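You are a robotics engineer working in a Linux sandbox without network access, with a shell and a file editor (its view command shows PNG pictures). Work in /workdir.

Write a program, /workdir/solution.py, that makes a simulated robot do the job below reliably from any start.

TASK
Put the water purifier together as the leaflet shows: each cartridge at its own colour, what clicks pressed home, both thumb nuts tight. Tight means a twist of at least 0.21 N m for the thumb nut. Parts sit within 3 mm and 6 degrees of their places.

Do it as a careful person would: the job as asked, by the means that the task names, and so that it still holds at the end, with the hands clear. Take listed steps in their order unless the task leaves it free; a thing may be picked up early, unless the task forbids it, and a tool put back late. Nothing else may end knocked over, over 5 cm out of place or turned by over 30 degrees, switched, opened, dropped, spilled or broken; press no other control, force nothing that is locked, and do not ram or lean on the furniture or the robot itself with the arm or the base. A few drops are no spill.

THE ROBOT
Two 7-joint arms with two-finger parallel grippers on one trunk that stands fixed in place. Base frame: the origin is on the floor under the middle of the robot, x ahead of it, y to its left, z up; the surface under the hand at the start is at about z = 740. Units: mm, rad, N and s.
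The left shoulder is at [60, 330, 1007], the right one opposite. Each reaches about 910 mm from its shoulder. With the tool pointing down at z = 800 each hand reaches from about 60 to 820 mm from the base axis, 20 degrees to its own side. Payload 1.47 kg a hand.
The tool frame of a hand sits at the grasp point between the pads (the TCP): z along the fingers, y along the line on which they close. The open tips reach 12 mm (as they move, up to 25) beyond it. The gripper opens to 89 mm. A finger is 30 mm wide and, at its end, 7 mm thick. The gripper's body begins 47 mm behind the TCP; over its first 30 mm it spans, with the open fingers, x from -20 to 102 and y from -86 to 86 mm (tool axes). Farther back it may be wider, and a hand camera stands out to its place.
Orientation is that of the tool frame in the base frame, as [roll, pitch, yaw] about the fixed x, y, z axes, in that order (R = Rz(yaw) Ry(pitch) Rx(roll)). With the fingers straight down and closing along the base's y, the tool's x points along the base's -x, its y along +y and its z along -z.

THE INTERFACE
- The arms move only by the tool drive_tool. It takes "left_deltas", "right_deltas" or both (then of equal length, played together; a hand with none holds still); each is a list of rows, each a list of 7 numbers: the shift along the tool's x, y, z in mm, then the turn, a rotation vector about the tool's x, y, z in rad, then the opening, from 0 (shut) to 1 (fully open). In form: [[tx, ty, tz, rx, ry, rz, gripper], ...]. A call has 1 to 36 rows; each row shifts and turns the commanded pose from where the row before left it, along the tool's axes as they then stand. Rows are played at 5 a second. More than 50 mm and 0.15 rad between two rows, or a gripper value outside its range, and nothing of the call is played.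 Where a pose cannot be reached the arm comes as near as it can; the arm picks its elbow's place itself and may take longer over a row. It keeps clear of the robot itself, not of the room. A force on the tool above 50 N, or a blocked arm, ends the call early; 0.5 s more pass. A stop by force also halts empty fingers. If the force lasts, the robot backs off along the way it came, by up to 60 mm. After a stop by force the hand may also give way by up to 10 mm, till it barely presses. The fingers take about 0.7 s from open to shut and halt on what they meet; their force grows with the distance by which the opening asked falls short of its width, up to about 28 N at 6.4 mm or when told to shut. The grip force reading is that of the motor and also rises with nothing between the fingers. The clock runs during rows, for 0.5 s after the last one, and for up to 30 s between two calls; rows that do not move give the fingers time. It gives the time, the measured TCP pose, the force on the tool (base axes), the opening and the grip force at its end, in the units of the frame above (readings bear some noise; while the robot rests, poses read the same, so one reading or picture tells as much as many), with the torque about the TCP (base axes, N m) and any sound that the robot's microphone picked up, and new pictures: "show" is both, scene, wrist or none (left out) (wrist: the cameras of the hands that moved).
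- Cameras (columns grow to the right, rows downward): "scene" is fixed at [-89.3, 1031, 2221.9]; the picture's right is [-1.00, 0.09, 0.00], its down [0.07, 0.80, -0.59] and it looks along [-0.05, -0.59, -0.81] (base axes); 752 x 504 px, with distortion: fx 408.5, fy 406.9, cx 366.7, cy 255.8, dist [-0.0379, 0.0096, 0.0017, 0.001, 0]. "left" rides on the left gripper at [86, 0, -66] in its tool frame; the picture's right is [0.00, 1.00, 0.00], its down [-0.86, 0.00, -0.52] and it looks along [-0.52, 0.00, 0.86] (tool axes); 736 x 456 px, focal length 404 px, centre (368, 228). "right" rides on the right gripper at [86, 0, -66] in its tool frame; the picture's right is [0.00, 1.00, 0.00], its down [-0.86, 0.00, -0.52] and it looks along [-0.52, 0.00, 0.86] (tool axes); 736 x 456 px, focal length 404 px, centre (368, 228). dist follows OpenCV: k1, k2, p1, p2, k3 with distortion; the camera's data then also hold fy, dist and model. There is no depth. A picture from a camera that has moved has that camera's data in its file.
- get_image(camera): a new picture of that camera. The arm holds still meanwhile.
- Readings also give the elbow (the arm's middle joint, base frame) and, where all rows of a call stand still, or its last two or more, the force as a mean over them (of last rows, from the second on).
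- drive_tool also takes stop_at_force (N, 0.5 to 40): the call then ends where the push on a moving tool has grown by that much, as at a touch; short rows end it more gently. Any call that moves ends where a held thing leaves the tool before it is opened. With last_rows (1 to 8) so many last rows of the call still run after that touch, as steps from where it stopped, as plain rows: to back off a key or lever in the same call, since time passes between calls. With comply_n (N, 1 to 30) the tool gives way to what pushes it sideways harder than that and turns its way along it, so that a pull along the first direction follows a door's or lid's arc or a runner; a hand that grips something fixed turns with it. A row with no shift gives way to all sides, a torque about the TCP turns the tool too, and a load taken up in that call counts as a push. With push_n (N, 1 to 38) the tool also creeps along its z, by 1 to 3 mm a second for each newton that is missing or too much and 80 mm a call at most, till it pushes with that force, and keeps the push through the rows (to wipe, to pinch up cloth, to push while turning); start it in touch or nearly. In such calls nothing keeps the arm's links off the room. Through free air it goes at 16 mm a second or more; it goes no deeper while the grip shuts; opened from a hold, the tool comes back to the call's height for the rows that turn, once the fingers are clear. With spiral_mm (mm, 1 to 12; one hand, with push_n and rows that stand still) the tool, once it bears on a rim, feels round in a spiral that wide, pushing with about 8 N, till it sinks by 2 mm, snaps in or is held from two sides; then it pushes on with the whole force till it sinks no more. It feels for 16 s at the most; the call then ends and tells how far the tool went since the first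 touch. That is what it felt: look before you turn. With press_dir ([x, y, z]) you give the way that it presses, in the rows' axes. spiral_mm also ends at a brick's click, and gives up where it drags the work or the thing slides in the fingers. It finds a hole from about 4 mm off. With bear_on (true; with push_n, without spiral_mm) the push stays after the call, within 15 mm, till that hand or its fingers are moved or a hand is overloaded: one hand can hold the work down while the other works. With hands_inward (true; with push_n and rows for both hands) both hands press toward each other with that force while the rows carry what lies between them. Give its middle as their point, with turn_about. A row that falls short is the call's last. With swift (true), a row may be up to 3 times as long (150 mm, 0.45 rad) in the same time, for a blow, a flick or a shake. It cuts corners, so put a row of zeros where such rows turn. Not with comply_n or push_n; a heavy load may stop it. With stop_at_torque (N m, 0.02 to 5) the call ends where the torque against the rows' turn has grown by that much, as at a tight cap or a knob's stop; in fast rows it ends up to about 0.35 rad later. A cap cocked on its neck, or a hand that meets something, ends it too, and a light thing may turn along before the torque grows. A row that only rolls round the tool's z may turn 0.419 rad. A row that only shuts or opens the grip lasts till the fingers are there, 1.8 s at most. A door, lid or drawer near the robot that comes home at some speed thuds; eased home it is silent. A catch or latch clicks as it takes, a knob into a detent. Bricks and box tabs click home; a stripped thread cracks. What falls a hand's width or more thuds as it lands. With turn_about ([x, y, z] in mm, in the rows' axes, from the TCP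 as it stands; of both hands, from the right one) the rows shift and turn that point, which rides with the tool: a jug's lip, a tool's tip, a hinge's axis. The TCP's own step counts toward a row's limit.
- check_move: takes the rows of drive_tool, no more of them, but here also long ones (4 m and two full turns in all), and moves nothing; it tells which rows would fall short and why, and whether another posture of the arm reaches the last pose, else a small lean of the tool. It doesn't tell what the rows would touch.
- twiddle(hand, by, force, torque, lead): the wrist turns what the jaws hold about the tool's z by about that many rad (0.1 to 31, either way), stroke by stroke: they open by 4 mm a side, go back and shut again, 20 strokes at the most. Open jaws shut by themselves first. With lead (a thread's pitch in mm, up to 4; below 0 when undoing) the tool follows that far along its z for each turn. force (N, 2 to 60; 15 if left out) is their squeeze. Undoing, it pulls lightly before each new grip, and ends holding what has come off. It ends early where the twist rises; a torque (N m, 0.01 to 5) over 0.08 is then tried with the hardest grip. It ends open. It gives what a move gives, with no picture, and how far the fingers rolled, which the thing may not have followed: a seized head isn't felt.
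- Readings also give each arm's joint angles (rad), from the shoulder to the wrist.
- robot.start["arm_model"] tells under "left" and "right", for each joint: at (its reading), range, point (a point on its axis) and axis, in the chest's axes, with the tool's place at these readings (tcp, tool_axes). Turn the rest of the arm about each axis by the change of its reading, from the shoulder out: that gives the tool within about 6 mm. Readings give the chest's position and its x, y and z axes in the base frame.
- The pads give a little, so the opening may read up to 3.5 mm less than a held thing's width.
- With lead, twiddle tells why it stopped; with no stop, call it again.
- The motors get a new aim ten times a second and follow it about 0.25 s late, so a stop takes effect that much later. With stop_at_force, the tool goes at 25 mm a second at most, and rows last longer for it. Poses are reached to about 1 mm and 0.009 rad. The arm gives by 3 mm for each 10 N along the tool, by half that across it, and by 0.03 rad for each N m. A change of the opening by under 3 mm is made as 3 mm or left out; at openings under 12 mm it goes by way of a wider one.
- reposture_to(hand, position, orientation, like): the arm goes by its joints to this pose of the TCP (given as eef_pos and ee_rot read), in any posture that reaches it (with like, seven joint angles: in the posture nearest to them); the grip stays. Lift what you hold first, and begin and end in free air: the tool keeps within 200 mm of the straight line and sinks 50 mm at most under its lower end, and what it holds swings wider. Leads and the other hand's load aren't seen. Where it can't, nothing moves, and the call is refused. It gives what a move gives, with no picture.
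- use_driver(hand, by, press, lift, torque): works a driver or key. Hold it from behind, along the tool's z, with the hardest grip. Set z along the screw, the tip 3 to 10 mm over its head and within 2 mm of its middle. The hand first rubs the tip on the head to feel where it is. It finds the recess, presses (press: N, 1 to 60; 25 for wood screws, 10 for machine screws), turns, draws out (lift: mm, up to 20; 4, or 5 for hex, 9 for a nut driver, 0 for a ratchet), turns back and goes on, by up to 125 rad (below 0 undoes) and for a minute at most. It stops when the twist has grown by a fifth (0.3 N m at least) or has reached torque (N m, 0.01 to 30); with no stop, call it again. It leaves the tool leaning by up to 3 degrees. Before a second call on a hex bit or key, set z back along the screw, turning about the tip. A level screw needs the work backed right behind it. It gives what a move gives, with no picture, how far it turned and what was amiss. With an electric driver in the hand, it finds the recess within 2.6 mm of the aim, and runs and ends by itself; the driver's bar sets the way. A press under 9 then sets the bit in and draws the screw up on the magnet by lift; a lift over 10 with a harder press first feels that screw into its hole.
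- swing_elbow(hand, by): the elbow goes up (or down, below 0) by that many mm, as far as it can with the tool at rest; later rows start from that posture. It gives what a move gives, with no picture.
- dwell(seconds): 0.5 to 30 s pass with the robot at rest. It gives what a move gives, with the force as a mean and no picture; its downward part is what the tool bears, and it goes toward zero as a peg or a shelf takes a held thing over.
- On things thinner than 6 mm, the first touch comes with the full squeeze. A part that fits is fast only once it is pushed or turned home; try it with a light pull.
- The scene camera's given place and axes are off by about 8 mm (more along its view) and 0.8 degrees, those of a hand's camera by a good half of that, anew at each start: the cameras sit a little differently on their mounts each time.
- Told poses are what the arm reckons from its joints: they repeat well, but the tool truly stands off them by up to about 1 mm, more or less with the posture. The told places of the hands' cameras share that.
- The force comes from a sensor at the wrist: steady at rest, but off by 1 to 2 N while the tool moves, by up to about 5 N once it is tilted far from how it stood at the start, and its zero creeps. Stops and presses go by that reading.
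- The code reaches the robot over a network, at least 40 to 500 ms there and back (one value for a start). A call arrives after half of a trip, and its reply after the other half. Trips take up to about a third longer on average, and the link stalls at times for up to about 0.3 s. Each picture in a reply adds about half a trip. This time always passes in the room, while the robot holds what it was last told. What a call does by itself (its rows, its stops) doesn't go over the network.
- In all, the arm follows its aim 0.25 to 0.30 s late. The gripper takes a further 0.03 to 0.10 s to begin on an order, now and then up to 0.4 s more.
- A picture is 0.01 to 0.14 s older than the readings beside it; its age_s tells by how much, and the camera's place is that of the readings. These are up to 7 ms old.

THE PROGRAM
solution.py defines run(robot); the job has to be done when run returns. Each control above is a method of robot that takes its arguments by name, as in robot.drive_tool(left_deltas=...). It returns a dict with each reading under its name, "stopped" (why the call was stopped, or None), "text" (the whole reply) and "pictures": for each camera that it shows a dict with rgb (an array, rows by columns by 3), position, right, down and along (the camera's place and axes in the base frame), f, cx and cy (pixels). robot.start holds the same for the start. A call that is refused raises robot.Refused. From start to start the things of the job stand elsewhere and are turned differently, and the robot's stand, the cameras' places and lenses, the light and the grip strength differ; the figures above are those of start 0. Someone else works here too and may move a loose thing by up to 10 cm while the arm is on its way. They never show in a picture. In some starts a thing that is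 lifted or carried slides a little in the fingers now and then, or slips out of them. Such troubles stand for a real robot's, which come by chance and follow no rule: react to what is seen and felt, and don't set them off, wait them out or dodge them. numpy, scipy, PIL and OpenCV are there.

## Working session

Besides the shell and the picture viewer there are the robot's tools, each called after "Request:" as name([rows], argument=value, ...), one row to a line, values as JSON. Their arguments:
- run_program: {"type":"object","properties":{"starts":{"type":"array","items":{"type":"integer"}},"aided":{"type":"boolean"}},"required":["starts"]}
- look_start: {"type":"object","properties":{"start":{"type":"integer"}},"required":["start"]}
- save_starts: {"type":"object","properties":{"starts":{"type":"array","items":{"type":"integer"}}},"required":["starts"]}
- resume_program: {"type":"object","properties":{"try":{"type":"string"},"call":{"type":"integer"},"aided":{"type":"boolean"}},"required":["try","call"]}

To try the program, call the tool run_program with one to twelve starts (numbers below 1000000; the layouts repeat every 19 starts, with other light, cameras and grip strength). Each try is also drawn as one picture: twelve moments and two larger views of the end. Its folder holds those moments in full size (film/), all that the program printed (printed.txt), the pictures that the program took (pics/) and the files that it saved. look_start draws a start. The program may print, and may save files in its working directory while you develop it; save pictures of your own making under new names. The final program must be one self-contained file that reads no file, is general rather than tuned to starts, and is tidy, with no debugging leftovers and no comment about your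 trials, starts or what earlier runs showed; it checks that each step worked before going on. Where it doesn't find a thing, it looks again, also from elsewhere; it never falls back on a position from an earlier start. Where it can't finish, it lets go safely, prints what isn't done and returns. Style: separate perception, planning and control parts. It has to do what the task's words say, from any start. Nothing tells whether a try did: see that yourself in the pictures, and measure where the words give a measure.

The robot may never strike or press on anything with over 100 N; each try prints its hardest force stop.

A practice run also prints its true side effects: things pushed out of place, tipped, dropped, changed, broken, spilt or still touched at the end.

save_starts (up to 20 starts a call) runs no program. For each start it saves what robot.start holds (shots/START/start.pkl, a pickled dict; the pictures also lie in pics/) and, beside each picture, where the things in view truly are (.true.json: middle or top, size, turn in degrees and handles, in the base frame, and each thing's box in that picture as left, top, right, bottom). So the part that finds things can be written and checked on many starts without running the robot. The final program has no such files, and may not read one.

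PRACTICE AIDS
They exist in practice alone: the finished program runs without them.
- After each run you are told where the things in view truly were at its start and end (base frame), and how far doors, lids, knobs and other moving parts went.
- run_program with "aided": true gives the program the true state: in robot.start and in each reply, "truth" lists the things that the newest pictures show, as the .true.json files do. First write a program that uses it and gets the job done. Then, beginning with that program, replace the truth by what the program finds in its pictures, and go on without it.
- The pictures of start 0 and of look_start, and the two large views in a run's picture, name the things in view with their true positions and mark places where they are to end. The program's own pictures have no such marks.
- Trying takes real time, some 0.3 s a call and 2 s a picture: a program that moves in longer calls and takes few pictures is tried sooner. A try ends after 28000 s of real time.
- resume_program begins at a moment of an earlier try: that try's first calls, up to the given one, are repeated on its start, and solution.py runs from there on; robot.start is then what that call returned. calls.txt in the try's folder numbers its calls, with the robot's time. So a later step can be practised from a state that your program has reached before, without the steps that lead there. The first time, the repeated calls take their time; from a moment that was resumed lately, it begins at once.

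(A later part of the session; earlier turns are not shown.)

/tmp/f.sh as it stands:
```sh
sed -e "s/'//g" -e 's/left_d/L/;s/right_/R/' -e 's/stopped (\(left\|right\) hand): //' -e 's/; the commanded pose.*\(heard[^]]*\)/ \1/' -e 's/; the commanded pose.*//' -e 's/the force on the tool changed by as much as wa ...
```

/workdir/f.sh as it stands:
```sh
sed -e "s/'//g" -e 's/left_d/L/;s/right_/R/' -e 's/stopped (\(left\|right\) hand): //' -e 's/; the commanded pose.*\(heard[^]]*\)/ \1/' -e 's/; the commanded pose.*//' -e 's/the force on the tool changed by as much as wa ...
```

Request:
resume_program(try="025_start25", call=199)

```text
start 25: the program ran to its end; ended at 1295 s after 444 calls; force stops 0; side effects: none; picture: runs/026_start25/film.png
truly, at the start (base frame, mm): clamp bar middle [755.0, 65.0, 764.0], turned -90.0 degrees; drip grid middle [524.0, -266.0, 759.0], turned 117.0 degrees; sediment cartridge middle [695.0, 385.0, 799.0], turned -90.0 degrees; carbon cartridge middle [605.0, 300.0, 799.0], turned -90.0 degrees; membrane cartridge middle [605.0, 385.0, 799.0], turned -90.0 degrees; mineral cartridge middle [694.0, 273.0, 772.0], turned -27.0 degrees; link piece middle [772.0, -308.0, 759.0], turned 146.0 degrees; link piece middle [712.0, -210.0, 759.0], turned -12.0 degrees; thumb nut middle [434.0, 231.0, 747.0], turned -161.0 degrees; thumb nut middle [539.0, 335.0, 756.0], turned 46.0 degrees; spout middle [605.0, -250.0, 800.0], turned -90.0 degrees; flow knob middle [666.0, -316.0, 760.0], turned -95.0 degrees; purifier base middle [609.0, 65.0, 823.0], turned -90.0 degrees; brown purifier board middle [655.0, 65.0, 751.0], turned -90.0 degrees
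truly, at the end (base frame, mm): clamp bar middle [646.0, 64.0, 875.0], turned -90.0 degrees; drip grid middle [524.0, -266.0, 759.0], turned 117.0 degrees; sediment cartridge middle [646.0, 155.0, 811.0], turned 125.0 degrees; carbon cartridge middle [646.0, 95.0, 812.0], turned 78.0 degrees; membrane cartridge middle [646.0, 35.0, 812.0], turned -26.0 degrees; mineral cartridge middle [645.0, -26.0, 812.0], turned 94.0 degrees; link piece middle [646.0, 5.0, 862.0], turned -92.0 degrees; link piece middle [646.0, 125.0, 861.0], turned 90.0 degrees; thumb nut middle [645.0, -75.0, 892.0], turned -176.0 degrees; thumb nut middle [646.0, 205.0, 885.0], turned 155.0 degrees
truly, parts that move: hall end sliding door slides from 660 (shut) to 0 (open) mm: 0 at the start, 0 to 0 on the way, 0 at the end
Mishap: no way to take the thumb nut
Mishap: no way to take the thumb nut
Mishap: no way to take the thumb nut
Mishap: no way to take the thumb nut
Mishap: no way to take the thumb nut
Mishap: no way to take the thumb nut
Mishap: no way to take the thumb nut
Mishap: no way to take the thumb nut
Mishap: no way to take the thumb nut
Mishap: a finger met something on its way to the thumb nut
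Mishap: a finger met something on its way to the thumb nut
Mishap: no way to take the thumb nut cpu 111
```

```bash
cd /workdir && grep -n "^MOVE\|^Mishap\|^CHECK\|^TIGHT\|find " runs/026_*/log.txt | bash f.sh 130 | head -36
```

```text
1:MOVE bar left goal cost 1.7+0.1+0.3 lean 14 11 from [755.12 64.48 763.76] to [645.82 64.31 871.71]
40:CHECK bar clicked False fitted True
41:MOVE thumb nut left goal cost 0+0+0.2 lean 0 0 from [539.09 334.83 756.44] to [645.72 204.28 877.05]
72:CHECK thumb nut clicked False fitted True
122:TIGHT True
123:MOVE thumb nut left goal cost 0+0.2+0.7 lean 20 20 from [433.47 230.58 747.41] to [645.77 -75.27 877.3 ]
134:Mishap: stopped in row 5: the held thing left the tool
145: find thumb nut True [436.95 231.01 747.45] up [-0. 0. 1.] agree 0.91 cpu 0.4
146:MOVE thumb nut left goal cost 0+0.2+0.7 lean 20 20 from [436.95 231.01 747.45] to [645.77 -75.27 877.3 ]
176:CHECK thumb nut clicked False fitted False
188: find thumb nut False cpu 1.5
193: find thumb nut True [503.03 -7.85 911.08] up [ 0.48 -0.19 -0.86] agree 0.80 cpu 2.3
194:MOVE thumb nut right stage cost 0+0.3+8.3 lean 29 32 from [503.03 -7.85 911.08] to [387.45 -60. 754.06]
201: find thumb nut True [555.79 129.59 803.84] up [-0.24 -0.05 0.97] agree 0.82 cpu 0.3
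202:MOVE thumb nut left goal cost 0+0+0.7 lean 6 20 from [555.79 129.59 803.84] to [645.35 -75.63 877.26]
211: find thumb nut False cpu 0.9
221: find thumb nut True [566.62 -64.43 763.21] up [ 0.04 1. -0. ] agree 0.70 cpu 1.1
222:Mishap: no way to take the thumb nut
234: find thumb nut False cpu 1.4
239: find thumb nut False cpu 1.7
244: find thumb nut True [567.11 -60.97 750.29] up [1. 0.01 0.03] agree 0.70 cpu 1.9
245:Mishap: no way to take the thumb nut
254: find thumb nut True [740.9 25.78 763.78] up [-1. 0.04 0. ] agree 0.69 cpu 0.3
255:MOVE thumb nut left stage cost 0+1.7+8 lean 10 10 from [740.9 25.78 763.78] to [407.45 20. 754.06]
265: find thumb nut False cpu 0.8
276: find thumb nut True [798.28 -43.01 905.97] up [ 0.82 0.48 -0.31] agree 0.67 cpu 0.6
277:MOVE thumb nut right stage cost 0+0.4+8 lean 28 10 from [798.28 -43.01 905.97] to [387.45 -60. 754.06]
286: find thumb nut False cpu 0.3
296: find thumb nut False cpu 2.1
321: find thumb nut True [565.22 -69.95 756.32] up [-0. -0. -1.] agree 0.77 cpu 0.9
322:Mishap: no way to take the thumb nut
333: find thumb nut True [565.02 154.13 767.62] up [-0.11 0.06 -0.99] agree 0.53 cpu 1.1
334:MOVE thumb nut left stage cost 0+3.1+10.3 lean 51 32 from [565.02 154.13 767.62] to [387.45 -60. 761.06]
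343: find thumb nut False cpu 1
353: find thumb nut True [564.91 -30.55 758.06] up [ 0.49 -0.1 -0.87] agree 0.63 cpu 1.2
354:Mishap: no way to take the thumb nut
```

```bash
cd /workdir && sed -n '52,122p;163,177p' runs/026_*/log.txt | grep -v "route\| aim " | bash f.sh 140
```

```text
 #229 t463.6 drive {L: 5x[-0.04,0,-5,0,0,0,0],stop_a: 7} -> [539.7,334.3,802.6] F [-0.4,0.5,-0.1] Tz -0.01 w 28.8
 #230 t464.4 drive {L: 1x[0,0,0,0,0,0,0],show: wrist} -> [539.7,334.3,802.3] F [-0.3,0.5,0.1] Tz -0.01 w 28.8
 track thumb nut agree 0.98 due 461 shift [ 0.23 0.09 -0.14] turn [ 0.18 -0.35 -0.46] at [539.69 334.38 781.89]
 #231 t468 repos {positi: [596.7,214.29,1007.8],like: [0.22,0.25,-0,1.62,-0.01,1.28,1.78]} -> [597.2,214.2,1007.9] F [-0.5,0.6,0.1] Tz -0.01
 #232 t469.6 drive {L: 5x[-2.1,9.76,14.01,0,0,0,0]} -> [646.1,204.1,938.3] F [-0.5,0.7,0.1] Tz -0.01 w 28.8
 #233 t470.5 drive {L: 1x[0,0,0,0,0,0,0],show: wrist} -> [645.8,204.1,938.3] F [-0.2,0.7,0.1] Tz 0 w 28.8
 track thumb nut agree 0.97 due 460 shift [-0.02 0.01 -0.02] turn [ 0.03 0.6 -0.34] at [645.68 204.58 917.94]
 track base agree 0.98 due 1532 shift [-0.34 0.52 -0.12] turn [ 0.02 -0. -0.04] at [608.81 64.78 823.33]
 #234 t471.8 drive {L: 3x[0.24,-0.1,3.36,-0,-0,-0,0]} -> [645.5,204,927.3] F [-0.3,0.5,0.2] Tz 0 w 28.8
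 #235 t474.2 drive {L: 14x[0.01,-0.01,1.86,0,-0,-0,0],stop_a: 5,comply: 3} -> [645.6,204.5,913.4] F [0.2,0.6,0.8] Tz 0 w 28.8 q ["stopped in
 #236 t475.3 drive {L: 10x[0.01,-0,1.99,0,0,0,0],stop_a: 4,comply: 3} -> [645.6,204.5,913.4] F [-0.7,0.6,1.7] Tz 0 w 28.8 q ["stopped in row
 #237 t476.3 drive {L: 1x[0,0,0,0,0,0,0.44]} -> [645.5,204.5,913.3] F [-0.4,0.6,0.2] Tz -0.01 w 38.8
 #238 t477.8 drive {L: 4x[0,0,-12.5,0,0,0,0.44]} -> [645.6,204.7,963.5] F [-0.5,0.6,0.3] Tz -0.01 w 38.8
 #239 t478.6 drive {L: 1x[0,0,0,0,0,0,0.44],show: wrist} -> [645.6,204.7,963] F [-0.5,0.7,0.3] Tz -0.01 w 38.8
 track base agree 0.99 due 1774 shift [ 0.07 -0.52 0.01] turn [-0.01 0.02 0.06] at [608.89 64.26 823.35]
 track thumb nut agree 0.93 due 424 shift [0.02 0.35 1.67] turn [0.43 0.33 0.28] at [645.45 204.65 893.06]
CHECK thumb nut clicked False fitted True
 #240 t480.1 drive {L: 1x[0,0,0,0,0,0,0.47]} -> [645.6,204.6,963] F [-0.5,0.4,0.3] Tz -0.01 w 41.6
 #241 t483 repos {positi: [645.42,204.68,968.29],like: [0.21,0.44,0,1.45,0,1.25,0]} -> [645,204.9,968.3] F [-0.3,0.4,0] Tz -0.01 w 41.6 q [0
 #242 t484 drive {L: 2x[0,0,12.5,0,0,0,0.47]} -> [645.2,205.2,943.3] F [-0.3,0.6,0.1] Tz -0.01 w 41.6
 #243 t484.9 drive {L: 1x[0,0,0,0,0,0,0.47],show: wrist} -> [645.2,205.3,943.6] F [-0.4,0.8,0] Tz -0.01 w 41.6
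 track base agree 0.97 due 1710 shift [0.3 0.44 0.23] turn [0. 0.03 0.01] at [609.19 64.7 823.57]
 track thumb nut agree 0.95 due 470 shift [-0.06 -0.53 0.08] turn [ 0.22 -0.14 0.17] at [645.72 204.56 893.35]
 #244 t485.9 drive {L: 1x[0.33,-0.11,11.71,0,0,0,0.47]} -> [645.8,204.7,932.5] F [-0.4,0.6,0.1] Tz -0.01 w 41.6
 #245 t487.5 drive {L: 5x[0,0,3.6,0,0,0,0.47],stop_a: 6} -> [645.6,205,913.5] F [-0.4,0.7,0.2] Tz 0 w 41.6
 #246 t489.5 drive {L: 7x[0,0,0,0,0,-0.39,0.47]} -> [645.7,205,913.1] F [-0.5,0.5,0.1] Tz -0.02 w 41.6
 #247 t490.5 drive {L: 1x[0,0,0,0,0,0,0]} -> [645.6,204.7,913.2] F [-0.4,0.7,0.4] Tz -0.02 w 28.1
 #248 t494.4 drive {L: 14x[0,0,0.07,0,0,0.38,0],stop_a: 0.13} -> [645.4,204.8,912.3] F [-0.5,0.7,0.1] Tz -0.01 w 28.1
 #249 t495.4 drive {L: 1x[0,0,0,0,0,0,0.47]} -> [645.5,204.8,912.4] F [-0.6,0.8,0] Tz -0.02 w 42
 #250 t498.6 drive {L: 13x[0,0,0,0,0,-0.39,0.47]} -> [645.4,204.5,912.2] F [-0.4,0.7,0.1] Tz 0 w 42
 #251 t500.2 drive {L: 1x[0,0,0,0,0,0,0]} -> [645.5,204.6,912.5] F [-0.6,0.6,0.9] Tz 0.01 w 30
 #252 t503.4 drive {L: 13x[0,0,0.08,0,0,0.39,0],stop_a: 0.13} -> [645.8,204.6,911.4] F [-1,0.9,2.4] Tz 0.02 w 30
 #253 t504.5 drive {L: 1x[0,0,0,0,0,0,0.47]} -> [645.6,204.7,910.5] F [-0.7,0.6,0.2] Tz -0.01 w 42
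 #254 t507.7 drive {L: 13x[0,0,0,0,0,-0.39,0.47]} -> [645.6,204.2,910.8] F [-0.5,0.7,0.3] Tz -0.01 w 42
 #255 t509.3 drive {L: 1x[0,0,0,0,0,0,0]} -> [645.7,204.7,910.9] F [-0.8,1.1,0.4] Tz -0.04 w 28.1
 #256 t512.5 drive {L: 13x[0,0,0.08,0,0,0.39,0],stop_a: 0.13} -> [645.8,204.7,909.8] F [-1.8,1.5,0.3] Tz -0.02 w 28.1
 #257 t513.5 drive {L: 1x[0,0,0,0,0,0,0.47]} -> [645.8,204.7,909.9] F [-0.2,0.7,0.2] Tz -0.01 w 42
 #258 t516.9 drive {L: 13x[0,0,0,0,0,-0.39,0.47]} -> [645.9,204.2,909.4] F [-0.3,0.3,0.2] Tz -0.01 w 42
 #259 t517.9 drive {L: 1x[0,0,0,0,0,0,0]} -> [645.9,204.4,909.4] F [-0.3,0.3,0.1] Tz -0.01 w 30
 #260 t521.1 drive {L: 13x[0,0,0.08,0,0,0.39,0],stop_a: 0.13} -> [645.9,204.6,908.5] F [0,0.5,0.2] Tz 0.01 w 30
 #261 t522.2 drive {L: 1x[0,0,0,0,0,0,0.47]} -> [646,204.5,908.5] F [-0.4,0.5,0.2] Tz -0.01 w 42
 #262 t525.4 drive {L: 13x[0,0,0,0,0,-0.39,0.47]} -> [645.5,204.3,908] F [-0.4,0.4,-0.1] Tz -0.01 w 42
 #263 t526.4 drive {L: 1x[0,0,0,0,0,0,0]} -> [645.6,204.5,908.3] F [-0.5,0.4,0.1] Tz 0 w 28.4
 #264 t529.6 drive {L: 13x[0,0,0.08,0,0,0.39,0],stop_a: 0.13} -> [645.5,204.4,907.2] F [0.2,0.7,0.3] Tz -0.03 w 28.1
 #265 t530.7 drive {L: 1x[0,0,0,0,0,0,0.47]} -> [645.5,204.4,907.2] F [-0.4,0.7,0] Tz -0.01 w 42
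 #266 t534 drive {L: 13x[0,0,0,0,0,-0.39,0.47]} -> [645.5,204.1,907] F [-0.1,0.9,0.4] Tz 0 w 42
 #267 t535 drive {L: 1x[0,0,0,0,0,0,0]} -> [645.8,204.6,907.3] F [0.1,0.6,0.3] Tz 0.01 w 30
 #268 t538.2 drive {L: 13x[0,0,0.08,0,0,0.4,0],stop_a: 0.13} -> [645.7,204.7,906.4] F [-0.3,1.1,2.7] Tz -0.01 w 30
 #269 t539.2 drive {L: 1x[0,0,0,0,0,0,0.47]} -> [645.7,204.5,905.3] F [-0.4,0.3,0.4] Tz -0.01 w 42
 #270 t542.5 drive {L: 13x[0,0,0,0,0,-0.4,0.47]} -> [646.1,205.4,906.5] F [0,0.4,0.1] Tz 0 w 42
 #271 t544.1 drive {L: 1x[0,0,0,0,0,0,0]} -> [645.9,204.6,906.2] F [-1,0.4,0.3] Tz 0.01 w 28.4
 #272 t547.3 drive {L: 13x[0,0,0.08,0,0,0.39,0],stop_a: 0.13} -> [645.9,204.7,905.1] F [0.2,0,2.5] Tz -0.03 w 28.1
 #273 t548.3 drive {L: 1x[0,0,0,0,0,0,0.47]} -> [646.1,204.8,904] F [-0.2,0.5,0.2] Tz 0 w 42
 #274 t551.5 drive {L: 13x[0,0,0,0,0,-0.39,0.47]} -> [645.4,204.6,904.2] F [-0.1,0.3,0.1] Tz -0.01 w 42
 #275 t552.6 drive {L: 1x[0,0,0,0,0,0,0]} -> [645.4,204.9,904.4] F [0.2,0.1,0.1] Tz -0.02 w 30
 #276 t554.3 drive {L: 13x[0,0,0,0,0,0.39,0],stop_a: 0.13} -> [645.8,204.8,904.1] F [0.2,1.2,0.3] Tz -0.13 w 30 q [stopped in row 6: the tor
 #277 t555.1 drive {L: 1x[0,0,0,0,0,0.2,0]} -> [645.8,204.8,904] F [-0.4,0.7,0.2] Tz 0.27 w 30
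 #278 t555.9 drive {L: 1x[0,0,0,0,0,0.05,0]} -> [645.8,204.8,904] F [0.3,0.3,0.2] Tz 0.3 w 30
 #279 t556.8 drive {L: 1x[0,0,0,0,0,0.05,0]} -> [645.9,204.8,904] F [-0.2,0.1,0.3] Tz 0.33 w 30
 #280 t557.8 drive {L: 1x[0,0,0,0,0,0,0.47]} -> [645.9,204.8,904.1] F [-0.3,0.5,0.3] Tz 0 w 41.6
 #281 t558.8 drive {L: 2x[0.05,-0.01,-15,-0,-0,-0,0.47]} -> [645.8,204.8,934.6] F [-0.2,0.6,0.1] Tz -0.01 w 41.6
 #282 t559.6 drive {L: 1x[0,0,0,0,0,0,0.47],show: wrist} -> [645.8,204.7,934.4] F [-0.4,0.5,0] Tz -0.01 w 41.6
 track thumb nut agree 0.92 due 353 shift [-0.03 0.02 1.03] turn [-0.74 0.4 -0.75] at [645.72 204.76 885.63]
TIGHT True
 #306 t605 drive {L: 1x[0,0,0,0,0,0,0],show: wrist} -> [645.9,-76.2,941.9] F [1.1,1.2,-0.3] Tz -0.06 w 30
 track thumb nut agree 0.94 due 485 shift [ 0.04 0.03 -0.13] turn [-0.14 -0.78 0.15] at [645.85 -74.96 918.11]
 track base agree 0.96 due 635 shift [-0.11 -0.22 -0.11] turn [ 0.02 -0.01 -0.11] at [609.08 64.49 823.46]
 #307 t606.3 drive {L: 3x[0.9,-0.09,3.31,0,0,-0,0]} -> [644.7,-77.6,931.1] F [0.9,1.1,-0.1] Tz -0.05 w 30
 #308 t608.7 drive {L: 13x[0.65,0.01,1.89,0,0,-0,0],stop_a: 5,comply: 3} -> [645.6,-76.7,916.7] F [1.2,1.5,0.4] Tz -0.05 w 30 q ["stopped in
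 #309 t609.9 drive {L: 10x[0.64,0.01,1.85,0,0,0,0],stop_a: 4,comply: 3} -> [645.6,-76.7,916.7] F [1.2,1.1,0.6] Tz -0.05 w 30 q ["stopped in 
 #310 t610.9 drive {L: 1x[0,0,0,0,0,0,0.45]} -> [645.5,-76.6,916.6] F [0.8,1.2,-0.2] Tz -0.04 w 40
 #311 t612.3 drive {L: 4x[0,0,-12.5,0,0,0,0.45]} -> [645.4,-59.7,963.8] F [1,1.1,0] Tz -0.05 w 40
 #312 t613.1 drive {L: 1x[0,0,0,0,0,0,0.45],show: wrist} -> [645.3,-60.1,963.5] F [1,1.2,0] Tz -0.05 w 40
 track base agree 0.95 due 602 shift [-0.31 -0.13 0.1 ] turn [-0.01 0.02 0.1 ] at [608.78 64.35 823.56]
 track thumb nut agree 0.85 due 405 shift [-0.29 0.08 1.25] turn [-1.03 0.1 -0.07] at [645.07 -75.54 892.96]
CHECK thumb nut clicked False fitted False
```

```bash
cd /workdir; wc -l src/*; cat src/a_geometry.py src/b_kit.py
```

```text
   204 src/a_geometry.py
   178 src/b_kit.py
   245 src/c_sight.py
   419 src/d_scene.py
   444 src/e_plan.py
   577 src/f_control.py
  2067 total
"""Puts the water purifier together.

The file has five parts: geometry, the kit's shapes, perception, planning and control.
Units are mm, rad, N and s. A pose is a 4 x 4 matrix in the robot's base frame.
"""
import functools
import itertools

import cv2
import numpy as np
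from scipy.ndimage import distance_transform_edt, map_coordinates
from scipy.spatial import ConvexHull
from scipy.spatial.transform import Rotation

# ======================================================================================
# Geometry
# ======================================================================================

EX, EY, EZ = np.eye(3)
SIDES = ("left", "right")
norm = np.linalg.norm
rad = np.radians


def unit(v):
    return v / (norm(v, axis=-1, keepdims=True) + 1e-12)


def turn(vector):
    return Rotation.from_rotvec(vector).as_matrix()


def turn_vector(rotation):
    return Rotation.from_matrix(rotation).as_rotvec()


def frame(position=(0, 0, 0), rotation=np.eye(3)):
    """A pose, or a stack of poses."""
    position, rotation = np.asarray(position, float), np.asarray(rotation, float)
    pose = np.zeros(np.broadcast_shapes(position.shape[:-1], rotation.shape[:-2]) + (4, 4))
    pose[..., :3, :3], pose[..., :3, 3], pose[..., 3, 3] = rotation, position, 1
    return pose


def spin(vector):
    return frame(rotation=turn(vector))


def inverse(pose):
    back = np.swapaxes(pose[..., :3, :3], -1, -2)
    return frame(-(back @ pose[..., :3, 3:])[..., 0], back)


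def place(pose, points):
    """Points given in the frame of a pose (or of each of a stack), in the outer frame."""
    if np.ndim(points) == 1:
        return pose[..., :3, :3] @ points + pose[..., :3, 3]
    return points @ np.swapaxes(pose[..., :3, :3], -1, -2) + pose[..., None, :3, 3]


def shifted(pose, shift):
    return frame(pose[..., :3, 3] + shift, pose[..., :3, :3])


def turned(pose, vector, about):
    """The pose turned about a point, both given in the outer frame."""
    return frame(about) @ spin(vector) @ frame(-np.asarray(about)) @ pose


def shortest_turn(start, end):
    """The rotation vector that takes one direction to another."""
    axis = np.cross(start, end)
    if norm(axis) < 1e-9:
        axis = np.cross(start, [0.3, 0.5, 0.8])
    return unit(axis) * np.arccos(np.clip(start @ end, -1, 1))


def heading(pose):
    return np.arctan2(pose[1, 0], pose[0, 0])


def backed(tool, distance):
    """A tool's pose drawn back along its fingers."""
    return tool @ frame(-distance * EZ)


def gap(a, b):
    """Distance and angle between two poses."""
    return norm(a[:3, 3] - b[:3, 3]), norm(turn_vector(a[:3, :3].T @ b[:3, :3]))


def between(a, b, step, angle_step):
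    """Evenly spaced poses on the straight way from a to b, without a."""
    distance, angle = gap(a, b)
    count = int(max(1, np.ceil(distance / step), np.ceil(angle / angle_step)))
    share = np.arange(1, count + 1)[:, None] / count
    vector = turn_vector(a[:3, :3].T @ b[:3, :3])
    return frame(a[:3, 3] + share * (b[:3, 3] - a[:3, 3]), a[:3, :3] @ turn(share * vector))


def box(x, y, z):
    return np.array(list(itertools.product(x, y, z)), float)


def ring(radius, z, centre=(0, 0), count=32):
    angle = np.arange(count) * 2 * np.pi / count
    return np.c_[centre[0] + radius * np.cos(angle), centre[1] + radius * np.sin(angle),
                 np.full(count, z)]


def lathe(profile, centre=(0, 0), count=32):
    return np.vstack([ring(radius, z, centre, count) for radius, z in profile])


def rectangle(x, y, z):
    return box(x, y, [z])[[0, 1, 3, 2]]


class Solid:
    """A convex body, perhaps with convex hollows. `shows` says which of its edges can be
    matched in a picture: "all", "outline", "flanks" (its rounded sides alone) or "none"."""

    def __init__(self, points, paint=-1, shows="all", hollows=()):
        hull = ConvexHull(points)
        self.paint, self.shows, self.hollows = paint, shows, [Solid(h) for h in hollows]
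        self.corners = points[hull.vertices]
        self.planes = np.unique(hull.equations.round(5) + 0.0, axis=0)
        self.centre = (points.min(0) + points.max(0)) / 2
        self.radius = norm(points - self.centre, axis=1).max()
        normals = hull.equations[:, :3]
        self.edges = [(points[corner[k - 1]], points[corner[k - 2]], normals[face], normals[other])
                      for face, corner in enumerate(hull.simplices)
                      for k, other in enumerate(hull.neighbors[face])
                      if other > face and normals[face] @ normals[other] < 0.99995]

    def distance(self, points):
        """How far points are outside at least; below zero inside. Hollows count as filled."""
        return (points @ self.planes[:, :3].T + self.planes[:, 3]).max(-1)

    def span(self, starts, eye, grow):
        """Where the lines from the starts to the eye enter and leave, as shares of the way."""
        height = starts @ self.planes[:, :3].T + self.planes[:, 3] - grow
        rise = (eye - starts) @ self.planes[:, :3].T
        share = -height / np.where(abs(rise) < 1e-9, 1e-9, rise)
        return (np.where(rise <= -1e-9, share, 0).max(1).clip(0, None),
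                np.where(rise > -1e-9, share, 1).min(1).clip(None, 1))

    def hides(self, points, eye, grow):
        hidden = np.zeros(len(points), bool)
        way = unit(points - eye)
        near = norm(np.cross(self.centre - eye, way), axis=1) < self.radius + abs(grow) * 2
        if near.any():
            enter, leave = self.span(points[near], eye, grow)
            hit = enter < leave
            for hollow in self.hollows:
                first, last = hollow.span(points[near], eye, -grow)
                hit &= (first > enter) | (last < leave)
            hidden[near] = hit
        return hidden


class Shape:
    """Solids and marks (a closed line and its normals), with sample points on all edges.
    Faint marks show in some lights only. Small features, which tell one end or side from
    the other, get a greater weight."""

    def __init__(self, solids, marks=(), faint=(), spacing=3.0):
        self.solids = solids
        self.corners = np.vstack([solid.corners for solid in solids])
        self.centre = (self.corners.min(0) + self.corners.max(0)) / 2
        self.half = self.corners.max(0) - self.centre
        self.radius = norm(self.corners - self.centre, axis=1).max()
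        edges = []
        for solid in solids:
            for a, b, n1, n2 in solid.edges:
                sharp = n1 @ n2 < 0.85
                if solid.shows != "none" and not (sharp and solid.shows == "flanks"):
                    edges.append((a, b, n1, n2, sharp and solid.shows == "all", solid.paint,
                                  False, solid.radius < 9 and solid.shows == "outline"))
        for k, (line, normals) in enumerate([*marks, *faint]):
            small = np.ptp(line, axis=0).max() < 12
            edges += [(a, b, normal, normal, True, -1, k >= len(marks), small) for a, b, normal
                      in zip(line, np.roll(line, 1, 0), np.broadcast_to(normals, line.shape))]
        rows = []
        for a, b, n1, n2, *traits, small in edges:
            count = int(np.ceil(norm(b - a) / spacing))
            rows += [np.r_[a + (b - a) * (k + 0.5) / count, unit(b - a), n1, n2, traits,
                           norm(b - a) / count * (3 if small else 1)] for k in range(count)]
        rows = np.reshape(rows, (-1, 16))
        self.points, self.tangents, self.normals1, self.normals2 = np.split(rows[:, :12], 4, 1)
        self.crease, self.paint, self.faint = rows[:, 12] > 0, rows[:, 13].astype(int), rows[:, 14] > 0
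        self.length = rows[:, 15]

    def distance(self, points):
        return np.min([solid.distance(points) for solid in self.solids], 0)

    def hides(self, pose, points, eye, grow):
        back = inverse(pose)
        points, eye = place(back, points), place(back, eye)
        hidden = np.zeros(len(points), bool)
        near = norm(np.cross(self.centre - eye, unit(points - eye)), axis=1) < self.radius + 4
        if near.any():
            hidden[near] = np.any([s.hides(points[near], eye, grow) for s in self.solids], 0)
        return hidden


# ======================================================================================
# The kit's shapes. A part's frame has its origin under its foot, and z up as it is fitted.
# ======================================================================================

BOARD, TABLE, WHITE, GREY, BLACK, SLATE, YELLOW, GREEN, BLUE, RED, TEAL, SHINY = range(12)
CARTRIDGE_PAINTS = {YELLOW: "yellow", GREEN: "green", BLUE: "blue", RED: "red"}
TABLE_TOP = 740.0
BOARD_THICKNESS = 9.0

SOCKET_YS = (90.0, 30.0, -30.0, -90.0)
LINK_YS = (60.0, -60.0)
POST_YS = (140.0, -140.0)
STEM_XY, TRAY_XY, SPOUT_XY = (-80.0, 90.0), (-80.0, -45.0), (-80.0, -120.0)
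PLATE_TOP, BLOCK_TOP, POST_TOP, STUD_TOP = 12.0, 30.0, 122.5, 147.0


def around(centre, half):
    return centre - half, centre + half


def rounded_box(x, y, z, edge):
    """A box with its upper edges taken off."""
    inset = np.array([edge, -edge])
    return np.vstack([box(x, y, (z[0], z[1] - edge)), box(x + inset, y + inset, [z[1]])])


def base_shape():
    sockets = [lathe([(23.6, 10), (23.6, 36)], (0, y), 16) for y in SOCKET_YS]
    solids = [Solid(rounded_box((-117.6, 44.6), (-154.5, 154.5), (2, PLATE_TOP), 2), WHITE, "outline"),
              Solid(box((-36, 36), (-124, 124), (PLATE_TOP, BLOCK_TOP)), hollows=sockets),
              Solid(lathe([(18, PLATE_TOP), (18, 18)], STEM_XY), SLATE, "outline"),
              Solid(lathe([(3.8, 18), (3.8, 27.5)], STEM_XY, 16), shows="none")]
    marks = []
    for (x, y), (dx, dy), wall, top in ((TRAY_XY, (27.6, 38.6), 3.2, 19), (SPOUT_XY, (9.5, 12.6), 5.3, 26)):
        solids.append(Solid(box(around(x, dx + wall), around(y, dy + wall), (PLATE_TOP, top)),
                            hollows=[box(around(x, dx), around(y, dy), (10, top + 5))]))
        marks.append((rectangle(around(x, dx), around(y, dy), top), EZ))
    for y in POST_YS:
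        solids += [Solid(lathe([(8, PLATE_TOP), (8, POST_TOP)], (0, y), 16), shows="flanks"),
                   Solid(lathe([(3.9, POST_TOP), (3.9, STUD_TOP - 0.4)], (0, y), 16), shows="outline")]
    for y in SOCKET_YS:
        marks += [(ring(23.6, BLOCK_TOP, (0, y)), EZ), (ring(11.9, PLATE_TOP + 0.2, (0, y), 24), EZ),
                  (box([-36], around(y, 18), (13.7, 29))[[0, 1, 3, 2]], -EX)]
    return Shape(solids, marks, spacing=5.0)


def cartridge_shape(paint):
    body = lathe([(19.5, 0), (23, 3.5), (23.1, 31), (23.1, 80), (23, 88), (21, 90)])
    nipple = lathe([(4.9, 90), (4.9, 99.3), (3.4, 100.8)], count=16)
    shape = Shape([Solid(body, paint, "outline"), Solid(nipple, WHITE, "outline")],
                  faint=[(ring(23.1, 31), ring(1, 0)), (ring(23, 88), ring(0.92, 0.38)), (ring(21, 90), EZ)])
    glossy_foot = (shape.points[:, 2] < 31) & ~shape.faint
    shape.paint[glossy_foot] = SHINY
    return shape


def link_shape():
    return Shape([Solid(rounded_box((-11.8, 11.8), (-42.7, 42.7), (0, 20), 1.5), SLATE, "outline")],
                 [(ring(5.3, 0, (0, y), 16), -EZ) for y in (30, -30)],
                 [(box((-5, 5), [s * 42.2], [19.5]), unit(s * EY + 0.2 * EZ)) for s in (1, -1)])


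def bar_shape():
    x, y, faces = (-13.1, 13.1), (-153.9, 153.9), ((0, -EZ), (6, EZ))
    return Shape([Solid(box(x, y, (0, 6)), SHINY, "none")],
                 [(rectangle(x, y, z), up) for z, up in faces]
                 + [(ring(4.7, z, (0, post), 16), up) for post in POST_YS for z, up in faces], spacing=5.0)


def nut_shape():
    return Shape([Solid(lathe([(14.9, 3.8), (14.9, 14.9)], count=10), BLACK, "outline"),
                  Solid(lathe([(9.3, 0), (9.3, 3.8)], count=20), BLACK, "outline")],
                 [(ring(4, 14.9, count=16), EZ), (ring(4, 0, count=16), -EZ)], spacing=2.0)


def knob_shape():
    return Shape([Solid(lathe([(15.7, 0), (15.7, 19.6), (13.3, 22)]), TEAL, "outline")],
                 [(ring(4.2, 0, count=16), -EZ)])


def grid_shape():
    ribs = [(rectangle((-22.7, 22.7), around(7.72 * k, 1.85), 20.5), EZ) for k in range(-4, 5)]
    return Shape([Solid(box((-26.4, 26.4), (-37.4, 37.4), (0, 18.3)), SLATE)], ribs)


def spout_shape():
    top, reach, first, second = 101.5, 70.5, 21.0, 15.0
    arc = np.linspace(0, np.pi / 2, 5)
    line = [(0, 40.5, 0),
            *[(first * (1 - np.cos(a)), top - first * (1 - np.sin(a)), a) for a in arc],
            *[(reach - second * (1 - np.sin(a)), top - second * (1 - np.cos(a)), a + np.pi / 2) for a in arc],
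            (reach, 75.5, np.pi)]
    rings = [place(frame((0, y, z), turn(-a * EX)), ring(4.6, 0, count=16)) for y, z, a in line]
    return Shape([Solid(box((-9, 9), (-11.8, 11.8), (0, 14)), SLATE, "none"),
                  Solid(box((-9, 9), (-11.8, 11.8), (14, 40.5)), SLATE),
                  *[Solid(np.vstack(pair), SHINY, "flanks") for pair in zip(rings, rings[1:])]])


def finger_tip(width):
    """How far the fingers reach beyond the grasp point at an opening."""
    return -30.04 + np.sqrt(55.0 ** 2 - (width / 2 - 8.95) ** 2)


def finger_boxes(width):
    """Pad, back and knuckle of both fingers, as ranges along the tool's axes."""
    half, tip = width / 2, finger_tip(width)
    one = [(15.5, (half, half + 7), (tip - 40, tip)),
           (8.5, (half + 7, half + 14.5), (tip - 48, tip - 7)),
           (14, (half + 2, half + 16), (-50, tip - 40))]
    return [((-x, x), np.multiply(y, sign), z) for x, y, z in one for sign in (1, -1)]


class Kind:
    """A sort of part. `rests` lists the axes of its frame that point up when it lies still,
    the usual one first. `turns` is how many turns about its z leave it the same (0: any)."""

    def __init__(self, name, shape, paint, rests, turns):
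        self.name, self.shape, self.paint, self.turns = name, shape, paint, turns
        self.rests = np.array(rests, float)
        chance = np.random.default_rng(0)
        cloud = chance.uniform(shape.corners.min(0), shape.corners.max(0), (20000, 3))
        depth = np.min([s.distance(cloud) for s in shape.solids if s.paint in (paint, SLATE)], 0)
        self.probes = spread(cloud[depth < -1.2], 48)
        self.middle = shape.solids[0].centre
        self.skin = spread(np.vstack([shape.corners, shape.points]), 70)
        cloud = chance.uniform(shape.corners.min(0) - 10, shape.corners.max(0) + 10, (20000, 3))
        self.shell = spread(cloud[abs(shape.distance(cloud) - 8) < 1], 40)
        slope = [shape.distance(self.shell + axis) - shape.distance(self.shell - axis) for axis in np.eye(3)]
        self.shell_normals = unit(np.transpose(slope))


def spread(points, count):
    """A choice of points that lie far apart."""
    chosen, distance = [], np.full(len(points), np.inf)
    for _ in range(count):
        chosen.append(points[distance.argmax()])
        distance = np.minimum(distance, norm(points - chosen[-1], axis=1))
    return np.array(chosen)


BASE = Kind("base", base_shape(), WHITE, [EZ], 1)
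CARTRIDGES = {paint: Kind(name + " cartridge", cartridge_shape(paint), paint, [EZ, EX], 0)
              for paint, name in CARTRIDGE_PAINTS.items()}
LINK = Kind("link", link_shape(), SLATE, [EZ, -EZ, EX, EY], 2)
BAR = Kind("bar", bar_shape(), SHINY, [EZ], 2)
NUT = Kind("thumb nut", nut_shape(), BLACK, [EZ, -EZ, EX], 0)
KNOB = Kind("knob", knob_shape(), TEAL, [EZ, -EZ, EX], 0)
GRID = Kind("grid", grid_shape(), SLATE, [EZ, -EZ, EX], 2)
SPOUT = Kind("spout", spout_shape(), SHINY, [EZ, EX], 1)

BOARD_SHAPE = Shape([Solid(box((-170, 170), (-410, 410), (-BOARD_THICKNESS, 0)), BOARD, "outline")],
                    spacing=12.0)
SPOUT_HOLDER = Shape([Solid(box((-14.5, 14.5), (-17.5, 17.5), (0, 14)), shows="none")])
BAR_BLOCKS = Shape([Solid(box((-18, 18), around(y, 7), (-12, 0)), shows="none") for y in (-75, 75)])


class Slot:
    """A place on the base for a part. The part meets its rim `lead` mm above home and is
    pushed in with `force`. Some slots guide their part in, some click, some have a thread."""

    def __init__(self, kind, position, lead, force, guides=False, clicks=False, thread=0.0):
        self.kind, self.home, self.lead, self.force = kind, frame(position), lead, force
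        self.guides, self.clicks, self.thread = guides, clicks, thread
        self.part, self.pressed, self.tight = None, False, False


def leaflet(socket_paints):
    """The steps of the leaflet in their order, each a list of slots."""
    return [[Slot(CARTRIDGES[paint], (0, y, PLATE_TOP), 18, 30, guides=True, clicks=True)
             for paint, y in zip(socket_paints, SOCKET_YS)],
            [Slot(LINK, (0, y, 102), 11, 30, clicks=True) for y in LINK_YS],
            [Slot(BAR, (0, 0, POST_TOP), STUD_TOP - POST_TOP, 6)],
            [Slot(NUT, (0, y, 128), STUD_TOP - 128, 4, thread=7) for y in POST_YS],
            [Slot(KNOB, (*STEM_XY, 18), 12, 30, guides=True, clicks=True),
             Slot(GRID, (*TRAY_XY, PLATE_TOP), 7, 20)],
            [Slot(SPOUT, (*SPOUT_XY, PLATE_TOP), 14, 30, clicks=True)]]
```

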